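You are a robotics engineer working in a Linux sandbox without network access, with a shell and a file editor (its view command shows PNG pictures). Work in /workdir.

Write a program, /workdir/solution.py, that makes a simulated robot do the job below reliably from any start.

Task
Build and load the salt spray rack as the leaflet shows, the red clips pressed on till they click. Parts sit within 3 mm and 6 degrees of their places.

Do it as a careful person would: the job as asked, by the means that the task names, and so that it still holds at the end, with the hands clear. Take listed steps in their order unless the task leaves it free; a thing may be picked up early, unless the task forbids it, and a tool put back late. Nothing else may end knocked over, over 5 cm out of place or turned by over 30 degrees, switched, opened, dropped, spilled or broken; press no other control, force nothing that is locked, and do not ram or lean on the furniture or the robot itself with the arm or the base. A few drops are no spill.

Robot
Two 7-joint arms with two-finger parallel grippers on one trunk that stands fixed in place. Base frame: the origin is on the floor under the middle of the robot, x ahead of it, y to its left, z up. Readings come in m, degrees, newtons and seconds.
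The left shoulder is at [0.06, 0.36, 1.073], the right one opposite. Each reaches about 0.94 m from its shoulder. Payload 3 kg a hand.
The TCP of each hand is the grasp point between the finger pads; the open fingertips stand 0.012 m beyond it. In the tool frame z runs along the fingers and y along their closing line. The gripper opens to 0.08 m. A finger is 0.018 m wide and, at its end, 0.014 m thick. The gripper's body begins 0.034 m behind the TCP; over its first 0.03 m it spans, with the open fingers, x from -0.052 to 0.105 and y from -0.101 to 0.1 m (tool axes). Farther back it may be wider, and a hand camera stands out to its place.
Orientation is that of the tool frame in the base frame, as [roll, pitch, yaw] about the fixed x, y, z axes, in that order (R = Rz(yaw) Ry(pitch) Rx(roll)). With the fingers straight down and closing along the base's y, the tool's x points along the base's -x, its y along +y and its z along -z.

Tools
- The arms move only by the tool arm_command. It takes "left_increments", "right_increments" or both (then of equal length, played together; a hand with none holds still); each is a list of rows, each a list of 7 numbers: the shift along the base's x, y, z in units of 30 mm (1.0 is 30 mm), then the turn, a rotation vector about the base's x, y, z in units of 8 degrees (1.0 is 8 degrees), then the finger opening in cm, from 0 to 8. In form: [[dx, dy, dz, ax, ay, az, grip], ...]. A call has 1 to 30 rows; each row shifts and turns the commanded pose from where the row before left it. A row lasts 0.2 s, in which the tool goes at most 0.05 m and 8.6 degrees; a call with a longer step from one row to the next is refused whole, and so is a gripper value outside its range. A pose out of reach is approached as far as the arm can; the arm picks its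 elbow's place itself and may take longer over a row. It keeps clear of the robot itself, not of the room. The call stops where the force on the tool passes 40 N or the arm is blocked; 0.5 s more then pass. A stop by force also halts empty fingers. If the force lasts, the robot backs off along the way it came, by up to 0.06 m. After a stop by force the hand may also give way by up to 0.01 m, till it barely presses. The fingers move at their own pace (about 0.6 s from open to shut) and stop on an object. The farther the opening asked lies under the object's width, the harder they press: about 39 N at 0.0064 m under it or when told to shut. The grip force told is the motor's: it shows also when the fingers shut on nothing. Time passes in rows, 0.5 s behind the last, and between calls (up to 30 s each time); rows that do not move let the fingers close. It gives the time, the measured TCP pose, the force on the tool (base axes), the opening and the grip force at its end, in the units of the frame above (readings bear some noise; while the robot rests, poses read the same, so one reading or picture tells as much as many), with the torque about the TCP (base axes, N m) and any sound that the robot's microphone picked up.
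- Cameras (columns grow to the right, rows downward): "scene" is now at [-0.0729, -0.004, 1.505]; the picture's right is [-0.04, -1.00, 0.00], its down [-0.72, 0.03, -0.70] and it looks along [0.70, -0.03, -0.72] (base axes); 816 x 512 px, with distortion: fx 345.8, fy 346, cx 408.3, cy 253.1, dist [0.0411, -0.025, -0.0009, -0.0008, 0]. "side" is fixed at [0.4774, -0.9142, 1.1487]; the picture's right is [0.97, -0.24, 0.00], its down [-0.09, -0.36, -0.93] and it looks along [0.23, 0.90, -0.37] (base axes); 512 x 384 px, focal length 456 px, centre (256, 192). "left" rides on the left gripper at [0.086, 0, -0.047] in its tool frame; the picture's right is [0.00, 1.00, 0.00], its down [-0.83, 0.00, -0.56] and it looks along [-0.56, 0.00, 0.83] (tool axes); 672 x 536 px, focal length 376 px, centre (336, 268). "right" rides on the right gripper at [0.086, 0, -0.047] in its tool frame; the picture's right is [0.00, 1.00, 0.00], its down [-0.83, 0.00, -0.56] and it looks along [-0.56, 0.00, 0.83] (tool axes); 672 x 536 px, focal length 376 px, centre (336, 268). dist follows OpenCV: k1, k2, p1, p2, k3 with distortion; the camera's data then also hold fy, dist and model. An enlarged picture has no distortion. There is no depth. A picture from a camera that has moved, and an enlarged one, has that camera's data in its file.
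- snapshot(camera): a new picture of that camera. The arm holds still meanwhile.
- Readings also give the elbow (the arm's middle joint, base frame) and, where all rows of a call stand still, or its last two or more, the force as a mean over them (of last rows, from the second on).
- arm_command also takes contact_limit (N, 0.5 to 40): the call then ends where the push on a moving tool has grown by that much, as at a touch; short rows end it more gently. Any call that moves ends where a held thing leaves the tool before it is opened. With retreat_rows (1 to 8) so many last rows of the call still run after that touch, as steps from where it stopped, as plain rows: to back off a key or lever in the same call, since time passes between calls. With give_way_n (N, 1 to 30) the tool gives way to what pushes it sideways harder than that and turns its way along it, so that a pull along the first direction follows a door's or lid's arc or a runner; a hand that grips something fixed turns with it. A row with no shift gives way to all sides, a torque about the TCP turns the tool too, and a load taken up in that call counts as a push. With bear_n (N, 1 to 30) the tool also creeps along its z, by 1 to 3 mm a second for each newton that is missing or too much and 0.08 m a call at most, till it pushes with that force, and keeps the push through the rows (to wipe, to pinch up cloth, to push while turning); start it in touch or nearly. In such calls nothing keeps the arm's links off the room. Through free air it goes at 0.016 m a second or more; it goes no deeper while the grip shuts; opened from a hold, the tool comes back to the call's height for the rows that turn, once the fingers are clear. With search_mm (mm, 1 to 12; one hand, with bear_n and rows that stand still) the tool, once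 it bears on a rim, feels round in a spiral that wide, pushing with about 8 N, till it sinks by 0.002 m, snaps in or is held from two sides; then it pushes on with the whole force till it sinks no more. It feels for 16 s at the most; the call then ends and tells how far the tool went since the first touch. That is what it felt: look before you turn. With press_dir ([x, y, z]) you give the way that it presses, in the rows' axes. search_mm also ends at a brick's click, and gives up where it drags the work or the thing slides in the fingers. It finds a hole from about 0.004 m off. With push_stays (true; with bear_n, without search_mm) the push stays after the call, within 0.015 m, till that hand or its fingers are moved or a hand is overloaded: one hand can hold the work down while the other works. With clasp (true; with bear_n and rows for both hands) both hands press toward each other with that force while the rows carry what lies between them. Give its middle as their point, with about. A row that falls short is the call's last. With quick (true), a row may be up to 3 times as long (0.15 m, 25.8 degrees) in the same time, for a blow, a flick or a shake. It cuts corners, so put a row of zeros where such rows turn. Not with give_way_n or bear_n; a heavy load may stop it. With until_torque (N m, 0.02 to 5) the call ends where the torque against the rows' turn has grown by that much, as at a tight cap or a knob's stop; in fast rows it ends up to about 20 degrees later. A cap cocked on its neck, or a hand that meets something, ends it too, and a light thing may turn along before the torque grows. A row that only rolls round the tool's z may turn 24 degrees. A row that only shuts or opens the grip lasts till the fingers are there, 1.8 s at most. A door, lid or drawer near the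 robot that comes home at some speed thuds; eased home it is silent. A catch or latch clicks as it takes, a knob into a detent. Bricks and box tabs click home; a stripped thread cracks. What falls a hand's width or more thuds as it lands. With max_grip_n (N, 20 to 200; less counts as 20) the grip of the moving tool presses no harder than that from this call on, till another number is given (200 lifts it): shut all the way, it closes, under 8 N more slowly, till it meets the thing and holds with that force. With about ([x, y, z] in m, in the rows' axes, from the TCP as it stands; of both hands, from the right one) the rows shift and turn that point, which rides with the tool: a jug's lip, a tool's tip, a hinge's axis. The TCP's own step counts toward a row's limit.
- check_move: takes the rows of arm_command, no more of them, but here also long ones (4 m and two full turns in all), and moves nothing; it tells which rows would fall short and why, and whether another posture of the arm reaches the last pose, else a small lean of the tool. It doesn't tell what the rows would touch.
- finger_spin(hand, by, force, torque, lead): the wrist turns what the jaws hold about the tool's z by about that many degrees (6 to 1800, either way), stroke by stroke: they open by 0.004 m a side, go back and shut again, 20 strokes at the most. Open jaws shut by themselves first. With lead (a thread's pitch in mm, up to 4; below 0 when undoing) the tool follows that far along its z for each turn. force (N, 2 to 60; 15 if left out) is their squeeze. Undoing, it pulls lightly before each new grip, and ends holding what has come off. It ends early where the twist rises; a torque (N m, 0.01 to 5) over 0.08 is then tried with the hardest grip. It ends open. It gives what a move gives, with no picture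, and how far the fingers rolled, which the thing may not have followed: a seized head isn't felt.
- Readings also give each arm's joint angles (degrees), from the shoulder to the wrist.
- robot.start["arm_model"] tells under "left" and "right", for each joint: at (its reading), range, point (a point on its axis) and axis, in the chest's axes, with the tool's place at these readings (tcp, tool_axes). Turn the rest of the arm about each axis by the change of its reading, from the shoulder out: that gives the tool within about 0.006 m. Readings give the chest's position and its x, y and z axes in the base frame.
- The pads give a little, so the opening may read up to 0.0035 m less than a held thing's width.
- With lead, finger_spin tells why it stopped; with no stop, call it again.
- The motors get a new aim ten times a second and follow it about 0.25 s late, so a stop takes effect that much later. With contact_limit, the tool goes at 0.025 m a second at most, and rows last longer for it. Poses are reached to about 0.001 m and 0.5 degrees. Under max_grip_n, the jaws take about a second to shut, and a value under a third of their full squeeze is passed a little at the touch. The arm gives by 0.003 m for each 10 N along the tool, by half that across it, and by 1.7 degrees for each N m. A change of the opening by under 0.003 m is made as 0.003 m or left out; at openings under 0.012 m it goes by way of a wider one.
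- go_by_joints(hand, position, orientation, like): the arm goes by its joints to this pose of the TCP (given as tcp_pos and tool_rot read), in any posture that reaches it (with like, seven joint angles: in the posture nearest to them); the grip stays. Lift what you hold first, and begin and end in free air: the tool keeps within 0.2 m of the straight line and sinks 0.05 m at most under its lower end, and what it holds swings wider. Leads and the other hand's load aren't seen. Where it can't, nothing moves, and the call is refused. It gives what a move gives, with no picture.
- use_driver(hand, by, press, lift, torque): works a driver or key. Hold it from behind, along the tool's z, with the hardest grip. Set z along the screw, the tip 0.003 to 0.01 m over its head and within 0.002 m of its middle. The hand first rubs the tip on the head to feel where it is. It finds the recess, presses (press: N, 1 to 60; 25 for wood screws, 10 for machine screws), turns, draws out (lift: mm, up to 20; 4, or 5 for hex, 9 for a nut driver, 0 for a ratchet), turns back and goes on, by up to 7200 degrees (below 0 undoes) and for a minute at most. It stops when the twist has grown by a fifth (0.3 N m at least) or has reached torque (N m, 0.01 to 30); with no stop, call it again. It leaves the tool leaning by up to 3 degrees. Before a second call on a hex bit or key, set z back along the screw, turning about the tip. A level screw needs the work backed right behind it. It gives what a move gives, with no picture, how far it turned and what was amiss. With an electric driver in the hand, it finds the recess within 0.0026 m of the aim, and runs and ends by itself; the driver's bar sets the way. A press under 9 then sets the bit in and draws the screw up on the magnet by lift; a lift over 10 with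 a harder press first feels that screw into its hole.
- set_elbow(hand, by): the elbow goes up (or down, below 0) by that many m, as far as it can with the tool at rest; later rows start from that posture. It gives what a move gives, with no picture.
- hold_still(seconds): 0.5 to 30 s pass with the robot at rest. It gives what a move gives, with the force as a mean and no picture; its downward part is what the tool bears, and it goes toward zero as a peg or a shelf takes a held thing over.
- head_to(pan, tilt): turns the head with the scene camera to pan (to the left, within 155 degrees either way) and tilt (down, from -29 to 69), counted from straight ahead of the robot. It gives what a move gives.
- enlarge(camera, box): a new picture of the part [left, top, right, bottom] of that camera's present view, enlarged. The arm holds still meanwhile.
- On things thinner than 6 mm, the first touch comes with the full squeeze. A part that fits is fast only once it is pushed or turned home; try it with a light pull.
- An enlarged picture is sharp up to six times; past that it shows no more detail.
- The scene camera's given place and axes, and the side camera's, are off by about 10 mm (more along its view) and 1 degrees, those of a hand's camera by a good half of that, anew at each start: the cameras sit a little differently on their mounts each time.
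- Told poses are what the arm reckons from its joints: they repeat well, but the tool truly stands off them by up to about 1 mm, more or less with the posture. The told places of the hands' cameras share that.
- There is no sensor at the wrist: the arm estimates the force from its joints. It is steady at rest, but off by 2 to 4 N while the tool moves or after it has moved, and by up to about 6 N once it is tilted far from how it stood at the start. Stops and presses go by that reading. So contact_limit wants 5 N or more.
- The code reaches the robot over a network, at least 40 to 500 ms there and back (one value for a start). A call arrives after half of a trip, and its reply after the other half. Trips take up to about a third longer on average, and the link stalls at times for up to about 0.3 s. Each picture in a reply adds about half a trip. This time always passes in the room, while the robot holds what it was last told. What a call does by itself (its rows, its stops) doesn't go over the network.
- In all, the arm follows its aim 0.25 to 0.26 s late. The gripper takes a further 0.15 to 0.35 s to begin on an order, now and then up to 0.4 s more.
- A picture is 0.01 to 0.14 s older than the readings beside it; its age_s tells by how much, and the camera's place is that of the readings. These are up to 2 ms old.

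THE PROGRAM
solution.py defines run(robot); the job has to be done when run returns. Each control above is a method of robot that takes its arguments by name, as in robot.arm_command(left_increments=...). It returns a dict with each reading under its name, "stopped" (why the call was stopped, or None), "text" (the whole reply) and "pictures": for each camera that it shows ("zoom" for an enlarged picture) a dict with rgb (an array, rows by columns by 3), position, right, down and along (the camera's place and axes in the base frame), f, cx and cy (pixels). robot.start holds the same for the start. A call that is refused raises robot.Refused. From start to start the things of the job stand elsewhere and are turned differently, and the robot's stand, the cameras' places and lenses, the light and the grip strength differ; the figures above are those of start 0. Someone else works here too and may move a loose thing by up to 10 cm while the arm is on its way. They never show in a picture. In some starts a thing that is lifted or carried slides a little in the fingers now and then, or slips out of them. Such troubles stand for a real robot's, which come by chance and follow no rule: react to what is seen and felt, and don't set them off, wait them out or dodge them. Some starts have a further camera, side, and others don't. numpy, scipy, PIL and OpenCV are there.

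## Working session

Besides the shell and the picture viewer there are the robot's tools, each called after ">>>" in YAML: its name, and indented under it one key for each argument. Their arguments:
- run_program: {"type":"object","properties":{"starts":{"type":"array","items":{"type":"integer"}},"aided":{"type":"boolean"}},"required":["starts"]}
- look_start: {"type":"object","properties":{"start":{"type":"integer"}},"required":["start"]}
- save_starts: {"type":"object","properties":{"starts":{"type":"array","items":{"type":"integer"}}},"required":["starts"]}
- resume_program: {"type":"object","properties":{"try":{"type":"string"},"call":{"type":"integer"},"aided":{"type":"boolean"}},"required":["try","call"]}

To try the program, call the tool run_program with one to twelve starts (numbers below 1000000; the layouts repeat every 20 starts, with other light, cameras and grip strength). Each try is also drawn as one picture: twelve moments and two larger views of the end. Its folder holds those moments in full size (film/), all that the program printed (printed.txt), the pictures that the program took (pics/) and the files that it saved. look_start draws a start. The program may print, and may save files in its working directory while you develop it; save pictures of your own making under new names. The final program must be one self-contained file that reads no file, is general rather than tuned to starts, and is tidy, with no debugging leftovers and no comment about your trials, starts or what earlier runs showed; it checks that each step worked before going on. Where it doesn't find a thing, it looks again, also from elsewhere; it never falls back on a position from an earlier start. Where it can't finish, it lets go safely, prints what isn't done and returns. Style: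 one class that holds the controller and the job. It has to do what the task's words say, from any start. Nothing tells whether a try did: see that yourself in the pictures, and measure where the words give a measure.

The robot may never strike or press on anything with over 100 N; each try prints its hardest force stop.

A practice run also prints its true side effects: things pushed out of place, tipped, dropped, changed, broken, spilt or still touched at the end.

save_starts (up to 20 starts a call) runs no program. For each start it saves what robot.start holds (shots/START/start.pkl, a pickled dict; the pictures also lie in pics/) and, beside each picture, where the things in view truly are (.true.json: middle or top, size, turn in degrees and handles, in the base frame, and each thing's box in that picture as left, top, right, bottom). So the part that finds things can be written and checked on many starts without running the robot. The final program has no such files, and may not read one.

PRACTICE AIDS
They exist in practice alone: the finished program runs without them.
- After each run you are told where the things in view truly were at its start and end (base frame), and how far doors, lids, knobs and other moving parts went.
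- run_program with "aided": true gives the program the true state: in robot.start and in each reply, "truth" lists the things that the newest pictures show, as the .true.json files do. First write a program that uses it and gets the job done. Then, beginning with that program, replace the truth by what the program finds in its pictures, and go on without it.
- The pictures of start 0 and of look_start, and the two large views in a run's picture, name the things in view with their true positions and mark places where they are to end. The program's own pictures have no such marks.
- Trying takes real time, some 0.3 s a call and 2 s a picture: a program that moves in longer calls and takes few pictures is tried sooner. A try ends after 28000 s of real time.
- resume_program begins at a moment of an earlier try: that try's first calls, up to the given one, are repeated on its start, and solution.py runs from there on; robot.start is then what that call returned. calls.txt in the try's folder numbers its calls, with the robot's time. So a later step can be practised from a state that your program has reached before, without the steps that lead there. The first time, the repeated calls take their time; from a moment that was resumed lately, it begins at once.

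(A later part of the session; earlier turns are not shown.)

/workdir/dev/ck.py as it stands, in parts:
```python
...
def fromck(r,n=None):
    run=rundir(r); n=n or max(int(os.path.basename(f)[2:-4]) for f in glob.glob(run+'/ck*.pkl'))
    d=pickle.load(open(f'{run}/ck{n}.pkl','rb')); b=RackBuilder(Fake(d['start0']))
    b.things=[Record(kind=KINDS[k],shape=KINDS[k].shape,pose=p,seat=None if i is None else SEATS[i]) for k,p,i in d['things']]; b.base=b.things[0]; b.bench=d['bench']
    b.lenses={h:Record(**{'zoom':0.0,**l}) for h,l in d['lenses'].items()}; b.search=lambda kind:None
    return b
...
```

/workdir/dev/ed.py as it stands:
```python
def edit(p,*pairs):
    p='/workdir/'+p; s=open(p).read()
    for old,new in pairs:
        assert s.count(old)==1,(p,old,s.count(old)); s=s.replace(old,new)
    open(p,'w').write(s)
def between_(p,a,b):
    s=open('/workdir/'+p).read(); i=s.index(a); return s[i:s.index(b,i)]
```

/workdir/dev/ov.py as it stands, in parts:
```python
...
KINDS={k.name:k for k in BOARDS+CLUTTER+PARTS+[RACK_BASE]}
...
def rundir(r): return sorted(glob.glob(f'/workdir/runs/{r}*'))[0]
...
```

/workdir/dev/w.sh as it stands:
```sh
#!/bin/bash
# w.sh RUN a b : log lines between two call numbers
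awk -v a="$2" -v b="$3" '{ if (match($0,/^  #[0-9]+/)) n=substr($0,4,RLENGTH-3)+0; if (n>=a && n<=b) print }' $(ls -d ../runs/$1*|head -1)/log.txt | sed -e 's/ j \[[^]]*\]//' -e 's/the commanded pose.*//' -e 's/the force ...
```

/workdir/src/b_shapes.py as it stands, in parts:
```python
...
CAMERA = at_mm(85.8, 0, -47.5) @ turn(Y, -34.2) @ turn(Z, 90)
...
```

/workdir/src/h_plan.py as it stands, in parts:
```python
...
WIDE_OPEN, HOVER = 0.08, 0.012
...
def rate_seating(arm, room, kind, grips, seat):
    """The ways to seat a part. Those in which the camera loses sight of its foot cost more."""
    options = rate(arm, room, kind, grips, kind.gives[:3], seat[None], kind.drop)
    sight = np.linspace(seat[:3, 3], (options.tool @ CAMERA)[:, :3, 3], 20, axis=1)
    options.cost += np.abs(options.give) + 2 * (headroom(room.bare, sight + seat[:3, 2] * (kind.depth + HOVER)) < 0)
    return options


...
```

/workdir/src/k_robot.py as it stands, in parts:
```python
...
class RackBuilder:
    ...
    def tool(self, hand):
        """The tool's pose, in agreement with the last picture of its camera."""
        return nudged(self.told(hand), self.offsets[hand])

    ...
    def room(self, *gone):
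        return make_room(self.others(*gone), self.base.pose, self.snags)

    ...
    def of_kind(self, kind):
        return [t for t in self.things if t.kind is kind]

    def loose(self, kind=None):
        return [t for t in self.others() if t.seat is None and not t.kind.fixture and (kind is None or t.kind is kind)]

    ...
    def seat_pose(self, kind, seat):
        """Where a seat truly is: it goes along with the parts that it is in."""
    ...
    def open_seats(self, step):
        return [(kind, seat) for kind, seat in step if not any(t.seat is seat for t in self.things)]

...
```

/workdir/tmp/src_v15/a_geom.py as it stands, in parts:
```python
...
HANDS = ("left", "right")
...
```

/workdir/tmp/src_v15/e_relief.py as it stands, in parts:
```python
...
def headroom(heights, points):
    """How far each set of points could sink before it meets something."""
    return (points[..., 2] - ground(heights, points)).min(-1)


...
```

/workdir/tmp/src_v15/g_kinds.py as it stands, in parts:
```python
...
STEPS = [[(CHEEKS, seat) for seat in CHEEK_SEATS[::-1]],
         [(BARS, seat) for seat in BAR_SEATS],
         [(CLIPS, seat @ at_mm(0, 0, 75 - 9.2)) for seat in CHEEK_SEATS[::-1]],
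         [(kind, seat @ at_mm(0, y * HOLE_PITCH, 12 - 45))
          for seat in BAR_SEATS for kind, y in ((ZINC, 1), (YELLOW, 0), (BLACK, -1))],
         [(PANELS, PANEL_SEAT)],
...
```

```bash
cd /workdir/dev; ./w.sh 042_start187 340 400 | cut -c1-260; ls ../runs/042_start187 | head -30
```

```text
  #340 look r off [0.8 0.  0.3] [ 0.  -0.1 -0.1]
   held black bolt share 0.85 moved [ 0.1 -0.1  0. ] [-0.2 -0.2 -0.2]
   base base share 0.81 moved [-0.   0.1  0.1] [-0.1 -0.   0. ]
   host bar share 0.91 moved [-0.1  0.3 -0. ] [0.1 0.  0.1]
  #341 756s r n=6  pos [0.742, -0.051, 0.8888] F [-0.5, 0.4, -0.4] op 0.0172 gf 28.6 |   
  #342 760s r n=20 cl10 pos [0.7422, -0.0504, 0.8434] F [-0.6, -0.5, -0.7] op 0.0172 gf 29.0 |   
   inserted short -0.4 miss [-0.3  0.2  0.4] [ 0.1  0.4 -0.1]
  #343 762s r n=1  pos [0.742, -0.0508, 0.8432] F [-0.3, -0.6, -1.3] op 0.0262 gf 0.0 |   
  #344 763s r n=4  pos [0.7421, -0.051, 0.8734] F [-0.5, -0.9, -2.0] op 0.0262 gf 0.0 |   
  #345 look r off [0.7 0.3 0.1] [ 0.1 -0.   0. ]
   base base share 0.79 moved [-0.2 -0.2 -0.1] [-0. -0.  0.]
   sits black bolt share 0.82 moved [ 0.1 -0.4 -0. ] [ 0.7 -0.3  0.5]
CHECKPOINT 345
TAKE right panel cost 0.3 lean 19 give 0 lift 0.0 open 58 at [ 0.734 -0.328  0.809]
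  #346 769s r n=21  pos [0.7337, -0.3281, 0.8546] F [0.3, 0.1, -1.6] op 0.0582 gf 0.1 |   
  #347 770s r n=3  pos [0.7339, -0.328, 0.8466] F [-0.1, -0.5, -0.8] op 0.0582 gf 0.1 |   
  #348 look r off [ 0.8  0.1 -0.1] [ 0.   0.  -0.1]
   confirm panel share 0.90 moved [-0.1  0.  -0.2] [-0.2 -0.1 -0.4]
  #349 773s r n=10 cl7 pos [0.7341, -0.3281, 0.8095] F [-0.1, 0.1, 0.9] op 0.0582 gf 0.0 |   
  #350 775s r n=1 {'max_grip_n': 20} pos [0.7341, -0.328, 0.8096] F [-0.1, 0.1, 0.9] op 0.05 gf 17.6 |   
  #351 777s r n=10  pos [0.7339, -0.3278, 0.8598] F [-0.8, -0.4, -2.9] op 0.0496 gf 16.2 |   
  #352 look r off [ 0.8 -0.1 -0.1] [-0. -0. -0.]
   held panel share 0.91 moved [-0.2  0.1 -9.9] [ 0.1 -0.9 -0. ]
PUT  seat cost 0.0 lean 3 give 0 lift 0.0 open 58 at [ 0.699 -0.055  0.824]
  #353 781s r n=13  pos [0.7081, -0.055, 0.8826] F [0.0, -0.6, -1.5] op 0.0496 gf 15.7 |   
  #354 783s r n=5  pos [0.7083, -0.0558, 0.851] F [-1.6, 0.8, -0.4] op 0.0496 gf 15.7 |   
  #355 look r off [ 1.   0.  -0.1] [-0. -0.  0.]
   held panel share 0.78 moved [ 1.7 -0.1 -1.5] [-0.2 -2.7 -0.3]
SETBACK #355 the panel slid in the fingers
  #356 785s r n=5  pos [0.7085, -0.0556, 0.8816] F [-0.8, 0.8, -3.4] op 0.0496 gf 16.3 |   
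PUT  seat cost 6.7 lean 5 give 0 lift 0.0 open 58 at [ 0.698 -0.055  0.825]
  #357 787s r n=5  pos [0.7075, -0.0549, 0.8794] F [-0.4, 1.2, -2.0] op 0.0496 gf 16.2 |   
  #358 788s r n=5  pos [0.7079, -0.0551, 0.8519] F [-0.7, 0.5, -0.9] op 0.0496 gf 16.2 |   
  #359 look r off [ 0.6  0.2 -0. ] [ 0. -0. -0.]
   held panel share 0.81 moved [ 0.1 -0.  -0.2] [-0.1 -0.2 -0.1]
   base base share 0.95 moved [-0.1  0.2 -0.2] [-0.  -0.  -0.1]
  #360 790s r n=6  pos [0.7053, -0.0547, 0.8435] F [-1.2, 0.7, -0.6] op 0.0496 gf 16.1 |   
  #361 792s r n=9 cl10 pos [0.704, -0.0547, 0.8416] F [0.2, 0.4, -0.8] op 0.0496 gf 15.9 | stopped in row 5: contact; 
   inserted short 17.6 miss [ -6.4  -0.3 -16.4] [-0.1  0.3  0.1]
  #362 794s r n=9 cl10 pos [0.7044, -0.0547, 0.8413] F [-0.3, 0.0, -0.4] op 0.0496 gf 16.1 | stopped in row 5: contact; 
   inserted short 17.5 miss [ -6.9  -0.  -16.1] [-0.2  0.   0.2]
  #363 811s r n=2 {'bear_n': 9, 'search_mm': 6, 'press_dir': [-0.36839320469771814, -0.0005126456854977624, -0.9296699327863337]} pos [0.6985, -0.0568, 0.8401] F [3.0, -3.8, 5.6] op 0.0496 g
   inserted short 14.2 miss [ -0.9   1.8 -14.9] [ 0.3 -0.1  0. ]
  #364 813s r n=7  pos [0.7074, -0.0569, 0.8611] F [0.1, -0.6, -2.7] op 0.0496 gf 16.3 |   
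SETBACK #364 the panel did not go in
  #365 814s r n=5  pos [0.707, -0.057, 0.8913] F [0.6, -0.1, -1.7] op 0.0496 gf 16.3 |   
PUT  seat cost 13.6 lean 5 give 0 lift 0.0 open 58 at [ 0.698 -0.055  0.825]
  #366 817s r n=5  pos [0.7084, -0.0546, 0.8797] F [-0.9, 0.2, -1.0] op 0.0496 gf 16.1 |   
  #367 818s r n=5  pos [0.7081, -0.0548, 0.8511] F [-0.5, 0.3, 0.4] op 0.0496 gf 15.8 |   
  #368 look r off [0.8 0.3 0.2] [ 0. -0.  0.]
   held panel share 0.82 moved [ 4.2  0.1 -1.7] [  0.6 -11.5   0.6]
SETBACK #368 the panel slid in the fingers
  #369 821s r n=5  pos [0.7082, -0.0554, 0.881] F [-1.1, 0.8, -2.6] op 0.0496 gf 16.6 |   
PUT None
  #370 825s r n=14  pos [0.7341, -0.3278, 0.8814] F [-1.6, 1.5, -2.2] op 0.0496 gf 15.7 |   
  #371 826s r n=6  pos [0.7346, -0.3278, 0.8393] F [-0.9, -0.7, -0.9] op 0.0496 gf 16.3 |   
  #372 829s r n=13 cl6 pos [0.7349, -0.3279, 0.8176] F [-1.0, 1.0, 0.6] op 0.0496 gf 15.9 | stopped in row 11: contact; 
  #373 830s r n=1  pos [0.7342, -0.3278, 0.8175] F [-0.4, 0.6, 0.7] op 0.0576 gf 0.1 |   
  #374 832s r n=4  pos [0.7345, -0.3278, 0.8472] F [-1.8, -0.3, -0.8] op 0.0576 gf 0.0 |   
SETBACK #374 the panel could go nowhere in that grip
  #375 834s r n=5  pos [0.7341, -0.3282, 0.8771] F [-1.6, -0.7, -0.3] op 0.0576 gf 0.1 |   
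CHECKPOINT 375
TAKE right panel cost 9.8 lean 25 give 0 lift 0.0 open 58 at [ 0.738 -0.328  0.807]
  #376 840s r n=30  pos [0.7371, -0.3282, 0.8527] F [0.4, -0.6, -1.6] op 0.0576 gf 0.2 |   
  #377 841s r n=2  pos [0.7373, -0.328, 0.8504] F [0.0, 0.0, -1.4] op 0.0576 gf 0.1 |   
  #378 842s r n=3  pos [0.7364, -0.3275, 0.8438] F [0.5, -0.7, -0.2] op 0.0576 gf 0.1 |   
  #379 look r off [ 0.8  0.1 -0.2] [ 0. -0. -0.]
   confirm panel share 0.18 moved [-2.3  0.1 -0. ] [ 0.  -0.4 -0.2]
SETBACK #379 the panel is not where it was
  #380 844s r n=5  pos [0.7363, -0.3272, 0.8743] F [0.3, 1.0, -1.0] op 0.0576 gf 0.0 |   
CHECKPOINT 380
  #381 848s r n=17  pos [0.7289, -0.2592, 0.9331] F [-1.3, 0.0, -1.2] op 0.0796 gf 0.0 |   
  #382 look r off [0.8 0.  0.1] [-0.  0. -0.]
  #383 852s r n=15  pos [0.6711, -0.3391, 0.9326] F [-0.4, 0.2, -1.3] op 0.0796 gf 0.1 |   
  #384 look r off [ 1.  -0.1  0.1] [-0.  -0.  -0.1]
  #385 857s r n=19  pos [0.7887, -0.3819, 0.9321] F [-0.3, 0.4, -0.5] op 0.0796 gf 0.0 |   
  #386 look r off [0.8 0.3 0.1] [-0. -0. -0.]
   recheck specimen board share 0.83 moved [-0.1 -0.4 -0. ] [ 0. -0. -0.]
TAKE right panel cost 15.7 lean 5 give 0 lift 0.1 open 58 at [ 0.739 -0.328  0.777]
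  #387 864s r n=20  pos [0.7383, -0.3279, 0.8228] F [-1.0, 0.3, -1.9] op 0.0586 gf 0.0 |   
  #388 865s r n=4  pos [0.7385, -0.3278, 0.807] F [0.0, 0.8, -2.0] op 0.0586 gf 0.0 |   
  #389 look r off [ 0.7 -0.1  0.1] [-0.1 -0.1  0. ]
   confirm panel share 0.92 moved [ 0.2 -0.  -0.4] [0.3 1.2 0.1]
  #390 868s r n=8 cl7 pos [0.7399, -0.3282, 0.78] F [-1.0, -0.5, -1.2] op 0.0586 gf 0.0 | stopped in row 8: contact; 
SETBACK #390 the fingers met something beside the panel
  #391 869s r n=5  pos [0.7395, -0.3278, 0.8101] F [-0.5, -1.0, -2.0] op 0.0586 gf 0.0 |   
CHECKPOINT 391
  #392 873s r n=13  pos [0.7051, -0.2505, 0.9298] F [-1.0, 0.0, -1.7] op 0.0796 gf 0.2 |   
  #393 look r off [ 0.6  0.2 -0.1] [0. 0. 0.]
  #394 876s r n=14  pos [0.6119, -0.3308, 0.9328] F [-0.3, 0.5, -1.5] op 0.0796 gf 0.0 |   
  #395 look r off [1.  0.8 0.5] [-0.  0. -0.]
  #396 881s r n=19  pos [0.7213, -0.3879, 0.9329] F [-0.7, -0.6, -1.6] op 0.0796 gf 0.0 |   
  #397 look r off [0.6 0.3 0.2] [-0.  -0.  -0.1]
   recheck specimen board share 0.84 moved [0.2 0.3 0. ] [ 0.  0. -0.]
TAKE right panel cost 24.9 lean 16 give 0 lift 2.0 open 58 at [ 0.741 -0.327  0.778]
  #398 888s r n=21  pos [0.7403, -0.3276, 0.8246] F [-0.4, 0.7, -0.7] op 0.0594 gf 0.1 |   
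  #399 889s r n=4  pos [0.7399, -0.327, 0.8079] F [1.4, -0.3, -0.5] op 0.0594 gf 0.0 |   
  #400 look r off [0.7 0.3 0.1] [-0.  -0.1  0. ]
   confirm panel share 0.92 moved [-0.1 -0.2 -0.4] [ 0.1 -0.1  0.1]
calls.txt
ck103.pkl
ck134.pkl
ck163.pkl
ck176.pkl
ck192.pkl
ck201.pkl
ck220.pkl
ck236.pkl
ck248.pkl
ck269.pkl
ck284.pkl
ck298.pkl
ck313.pkl
ck330.pkl
ck345.pkl
ck375.pkl
ck380.pkl
ck391.pkl
ck40.pkl
ck402.pkl
ck413.pkl
ck426.pkl
ck447.pkl
ck462.pkl
ck478.pkl
ck58.pkl
ck73.pkl
ck88.pkl
film
```

```bash
cd /workdir/dev; cat > t70.py <<'EOF'
from ck import *
import sys
r='042_start187'; run=rundir(r)
b=fromck(r,345)
def spare(room,kind,options,seat,m):
    sight = np.linspace(seat[:3, 3], (options.tool @ CAMERA)[:, :3, 3], 20, axis=1)
    return headroom(m, sight + seat[:3, 2] * (kind.depth + HOVER))
for name in ('panel','collector'):
    t=b.of_kind(KINDS[name])[0]; seat=[s for st in STEPS for k,s in st if k is t.kind][0]; seat=b.seat_pose(t.kind,seat); room=b.room(t)
    for h in HANDS:
        o=rate_seating(b.arms[h],room,t.kind,t.kind.grips,seat); i=np.argsort(o.cost)[:60:5]
        print(name,h,np.round(o.cost[i],1)); print('  camx',np.round((o.tool[i]@CAMERA)[:,0,3]-o.tool[i,0,3],2))
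        for k in ('bare','tight','loose'): print('  ',k,np.round(1000*spare(room,t.kind,o,seat,getattr(room,k))[i]))
EOF
OMP_NUM_THREADS=1 python t70.py; OMP_NUM_THREADS=1 python ov.py 042_start187 355 368
```

```text
panel left [ 0.   0.3  2.9 15. ]
  camx [ 0.09 -0.1  -0.07 -0.  ]
   bare [ 2. 13. 13. 13.]
   tight [-4. 12. 12. 12.]
   loose [-9. 10. 10. 10.]
panel right [0.  0.3 2.2 inf]
  camx [ 0.09 -0.1  -0.07 -0.  ]
   bare [ 2. 13. 13. 13.]
   tight [-4. 12. 12. 12.]
   loose [-9. 10. 10. 10.]
collector left [0.1 0.3 0.8 1.3 1.5 1.6 1.8 2.  2.5 2.7 3.5 4.1]
  camx [ 0.07 -0.09 -0.08  0.05 -0.07  0.07  0.07 -0.08  0.03 -0.08  0.08 -0.05]
   bare [12. 12. 12. 12. 12. 12. 12. 12. 12. 12. -3. 12.]
   tight [12. 12. 12. 12. 12. 12. 12. 12. 12. 12. -8. 12.]
   loose [ 12.  12.  12.  12.  12.   0.  12.  12.  12.  12. -13.  12.]
collector right [0.1 0.4 0.9 1.  1.5 1.6 1.6 1.8 1.9 2.2 2.6 3.2]
  camx [ 0.08 -0.09  0.05  0.05  0.07  0.07 -0.08  0.06 -0.08 -0.09  0.01  0.02]
   bare [12. 12. 12. 12. 12. 12. 12. 12. 12. 12. 12. 12.]
   tight [12. 12. 12. 12. 12. 12. 12. 12. 12. 12. 12. 12.]
   loose [12. 12. 12. 12.  8.  6. 12. 12. 12. 12. 12. 12.]
```

View /workdir/tmp/a.png

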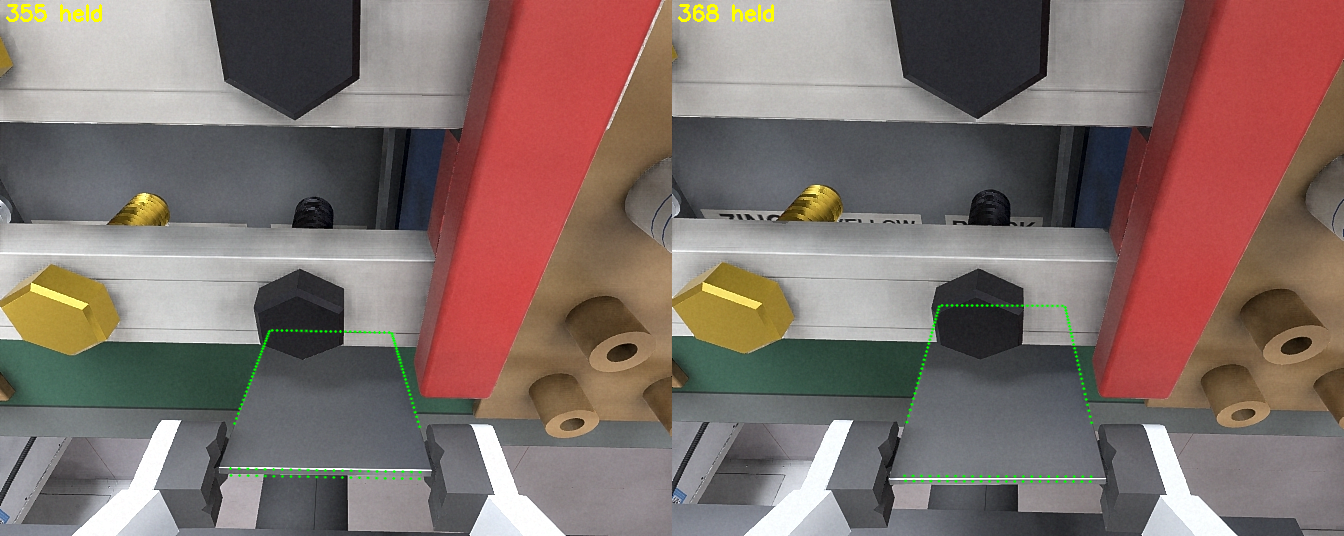

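```bash
cd /workdir/dev; cat > t71.py <<'EOF'
from ck import *
r='042_start181'; run=rundir(r)
cks=sorted(int(os.path.basename(f)[2:-4]) for f in glob.glob(run+'/ck*.pkl'))
def spare(room,kind,options,seat,m):
    sight = np.linspace(seat[:3, 3], (options.tool @ CAMERA)[:, :3, 3], 20, axis=1)
    return headroom(m, sight + seat[:3, 2] * (kind.depth + HOVER))
for n in cks:
    b=fromck(r,n)
    seats=[s for st in STEPS for s in b.open_seats(st)]
    if not seats: continue
    kind,seat=seats[0]; t=b.loose(kind)[0]; seat=b.seat_pose(kind,seat); room=b.room(t)
    o=rate_seating(b.arms['left'],room,kind,kind.grips,seat); ok=o.cost<8
    print(n,kind.name,ok.sum(),[ (k,int((spare(room,kind,o,seat,getattr(room,k))[ok]<0).sum())) for k in ('bare','tight','loose')])
EOF
OMP_NUM_THREADS=1 python t71.py
```

```text
43 cheek 0 [('bare', 0), ('tight', 0), ('loose', 0)]
80 cheek 0 [('bare', 0), ('tight', 0), ('loose', 0)]
96 cheek 17 [('bare', 0), ('tight', 0), ('loose', 0)]
115 bar 0 [('bare', 0), ('tight', 0), ('loose', 0)]
130 bar 0 [('bare', 0), ('tight', 0), ('loose', 0)]Traceback (most recent call last):
  File "/workdir/dev/t71.py", line 11, in <module>
    kind,seat=seats[0]; t=b.loose(kind)[0]; seat=b.seat_pose(kind,seat); room=b.room(t)
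                          ~~~~~~~~~~~~~^^^
IndexError: list index out of range
```

```bash
cd /workdir/dev; cat > t71.py <<'EOF'
from ck import *
import sys
r=sys.argv[1]; run=rundir(r)
cks=sorted(int(os.path.basename(f)[2:-4]) for f in glob.glob(run+'/ck*.pkl'))
def spare(room,kind,options,seat,m):
    sight = np.linspace(seat[:3, 3], (options.tool @ CAMERA)[:, :3, 3], 20, axis=1)
    return headroom(m, sight + seat[:3, 2] * (kind.depth + HOVER))
for n in cks:
    b=fromck(r,n)
    seats=[s for st in STEPS for s in b.open_seats(st)]
    if not seats: continue
    kind,seat=seats[0]; t=b.loose(kind)[:1]; seat=b.seat_pose(kind,seat); room=b.room(*t)
    for h in HANDS:
        o=rate_seating(b.arms[h],room,kind,kind.grips,seat); ok=o.cost<o.cost.min(initial=99)+4
        print(n,h,kind.name,'%.1f'%o.cost.min(initial=99),ok.sum(),[ (k,int((spare(room,kind,o,seat,getattr(room,k))[ok]<0).sum())) for k in ('bare','tight','loose')])
EOF
OMP_NUM_THREADS=1 python t71.py 042_start182
```

```text
39 left cheek 4.2 4 [('bare', 0), ('tight', 0), ('loose', 0)]
39 right cheek 0.1 22 [('bare', 0), ('tight', 0), ('loose', 0)]
54 left cheek 0.4 17 [('bare', 0), ('tight', 0), ('loose', 0)]
54 right cheek 0.9 13 [('bare', 0), ('tight', 0), ('loose', 0)]
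73 left bar 99.0 0 [('bare', 0), ('tight', 0), ('loose', 0)]
73 right bar 4.2 27 [('bare', 0), ('tight', 0), ('loose', 0)]
98 left bar 99.0 0 [('bare', 0), ('tight', 0), ('loose', 0)]
98 right bar 4.2 27 [('bare', 0), ('tight', 0), ('loose', 0)]
113 left bar 99.0 0 [('bare', 0), ('tight', 0), ('loose', 0)]
113 right bar 5.6 33 [('bare', 0), ('tight', 0), ('loose', 0)]
120 left bar 99.0 0 [('bare', 0), ('tight', 0), ('loose', 0)]
120 right bar 5.6 33 [('bare', 0), ('tight', 0), ('loose', 0)]
139 left bar 99.0 0 [('bare', 0), ('tight', 0), ('loose', 0)]
139 right bar 5.6 33 [('bare', 0), ('tight', 0), ('loose', 0)]
145 left bar 99.0 0 [('bare', 0), ('tight', 0), ('loose', 0)]
145 right bar 5.6 33 [('bare', 0), ('tight', 0), ('loose', 0)]
166 left clip 7.3 6 [('bare', 0), ('tight', 0), ('loose', 0)]
166 right clip 0.8 22 [('bare', 0), ('tight', 0), ('loose', 0)]
181 left clip 7.3 6 [('bare', 0), ('tight', 0), ('loose', 0)]
181 right clip 0.8 22 [('bare', 0), ('tight', 0), ('loose', 0)]
197 left clip 7.3 8 [('bare', 0), ('tight', 0), ('loose', 0)]
197 right clip 0.8 22 [('bare', 0), ('tight', 0), ('loose', 0)]
210 left clip 7.3 8 [('bare', 0), ('tight', 0), ('loose', 0)]
210 right clip 0.8 22 [('bare', 0), ('tight', 0), ('loose', 0)]
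228 left zinc bolt 3.3 17 [('bare', 0), ('tight', 0), ('loose', 0)]
228 right zinc bolt 4.6 20 [('bare', 0), ('tight', 0), ('loose', 0)]
245 left yellow bolt 3.9 10 [('bare', 0), ('tight', 0), ('loose', 0)]
245 right yellow bolt 2.4 18 [('bare', 0), ('tight', 0), ('loose', 0)]
255 left yellow bolt 3.9 10 [('bare', 0), ('tight', 0), ('loose', 0)]
255 right yellow bolt 2.4 18 [('bare', 0), ('tight', 0), ('loose', 0)]
276 left yellow bolt 3.9 10 [('bare', 0), ('tight', 0), ('loose', 0)]
276 right yellow bolt 2.4 19 [('bare', 0), ('tight', 0), ('loose', 0)]
293 left yellow bolt 3.9 10 [('bare', 0), ('tight', 0), ('loose', 0)]
293 right yellow bolt 2.4 18 [('bare', 0), ('tight', 0), ('loose', 0)]
307 left yellow bolt 3.9 10 [('bare', 0), ('tight', 0), ('loose', 0)]
307 right yellow bolt 2.4 19 [('bare', 0), ('tight', 0), ('loose', 0)]
313 left yellow bolt 3.9 10 [('bare', 0), ('tight', 0), ('loose', 0)]
313 right yellow bolt 2.4 19 [('bare', 0), ('tight', 0), ('loose', 0)]
340 left yellow bolt 4.1 10 [('bare', 0), ('tight', 0), ('loose', 0)]
340 right yellow bolt 2.4 18 [('bare', 0), ('tight', 0), ('loose', 0)]
363 left panel 0.3 8 [('bare', 0), ('tight', 0), ('loose', 0)]
363 right panel 0.0 11 [('bare', 0), ('tight', 1), ('loose', 1)]
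380 left collector 0.0 52 [('bare', 1), ('tight', 1), ('loose', 1)]
380 right collector 0.0 59 [('bare', 1), ('tight', 1), ('loose', 1)]
395 left funnel 0.0 121 [('bare', 0), ('tight', 0), ('loose', 0)]
395 right funnel 0.0 108 [('bare', 0), ('tight', 0), ('loose', 0)]
```

```bash
cd /workdir/dev; python - <<'EOF'
from ed import edit
edit('src/h_plan.py',("""    options.cost += np.abs(options.give) + 2 * (headroom(room.bare, sight + seat[:3, 2] * (kind.depth + HOVER)) < 0)
""","""    hidden = headroom(room.tight, sight + seat[:3, 2] * (kind.depth + HOVER)) < 0
    options.cost += np.abs(options.give) + 2 * hidden
"""))
EOF
cd ..; python dev/build.py; python dev/lint.py; python dev/build.py tail_dev; echo '{}' > tmp/cfg.json; cp -r src tmp/src_v16; cd dev; OMP_NUM_THREADS=1 python t70.py | head -10
```

```text
long []
panel left [ 0.   0.9  2.9 15. ]
  camx [-0.08  0.05 -0.07 -0.  ]
   bare [13. 13. 13. 13.]
   tight [12. 12. 12. 12.]
   loose [10. 10. 10. 10.]
panel right [0.  0.9 2.2 inf]
  camx [-0.08  0.05 -0.07 -0.  ]
   bare [13. 13. 13. 13.]
   tight [12. 12. 12. 12.]
   loose [10. 10. 10. 10.]
```

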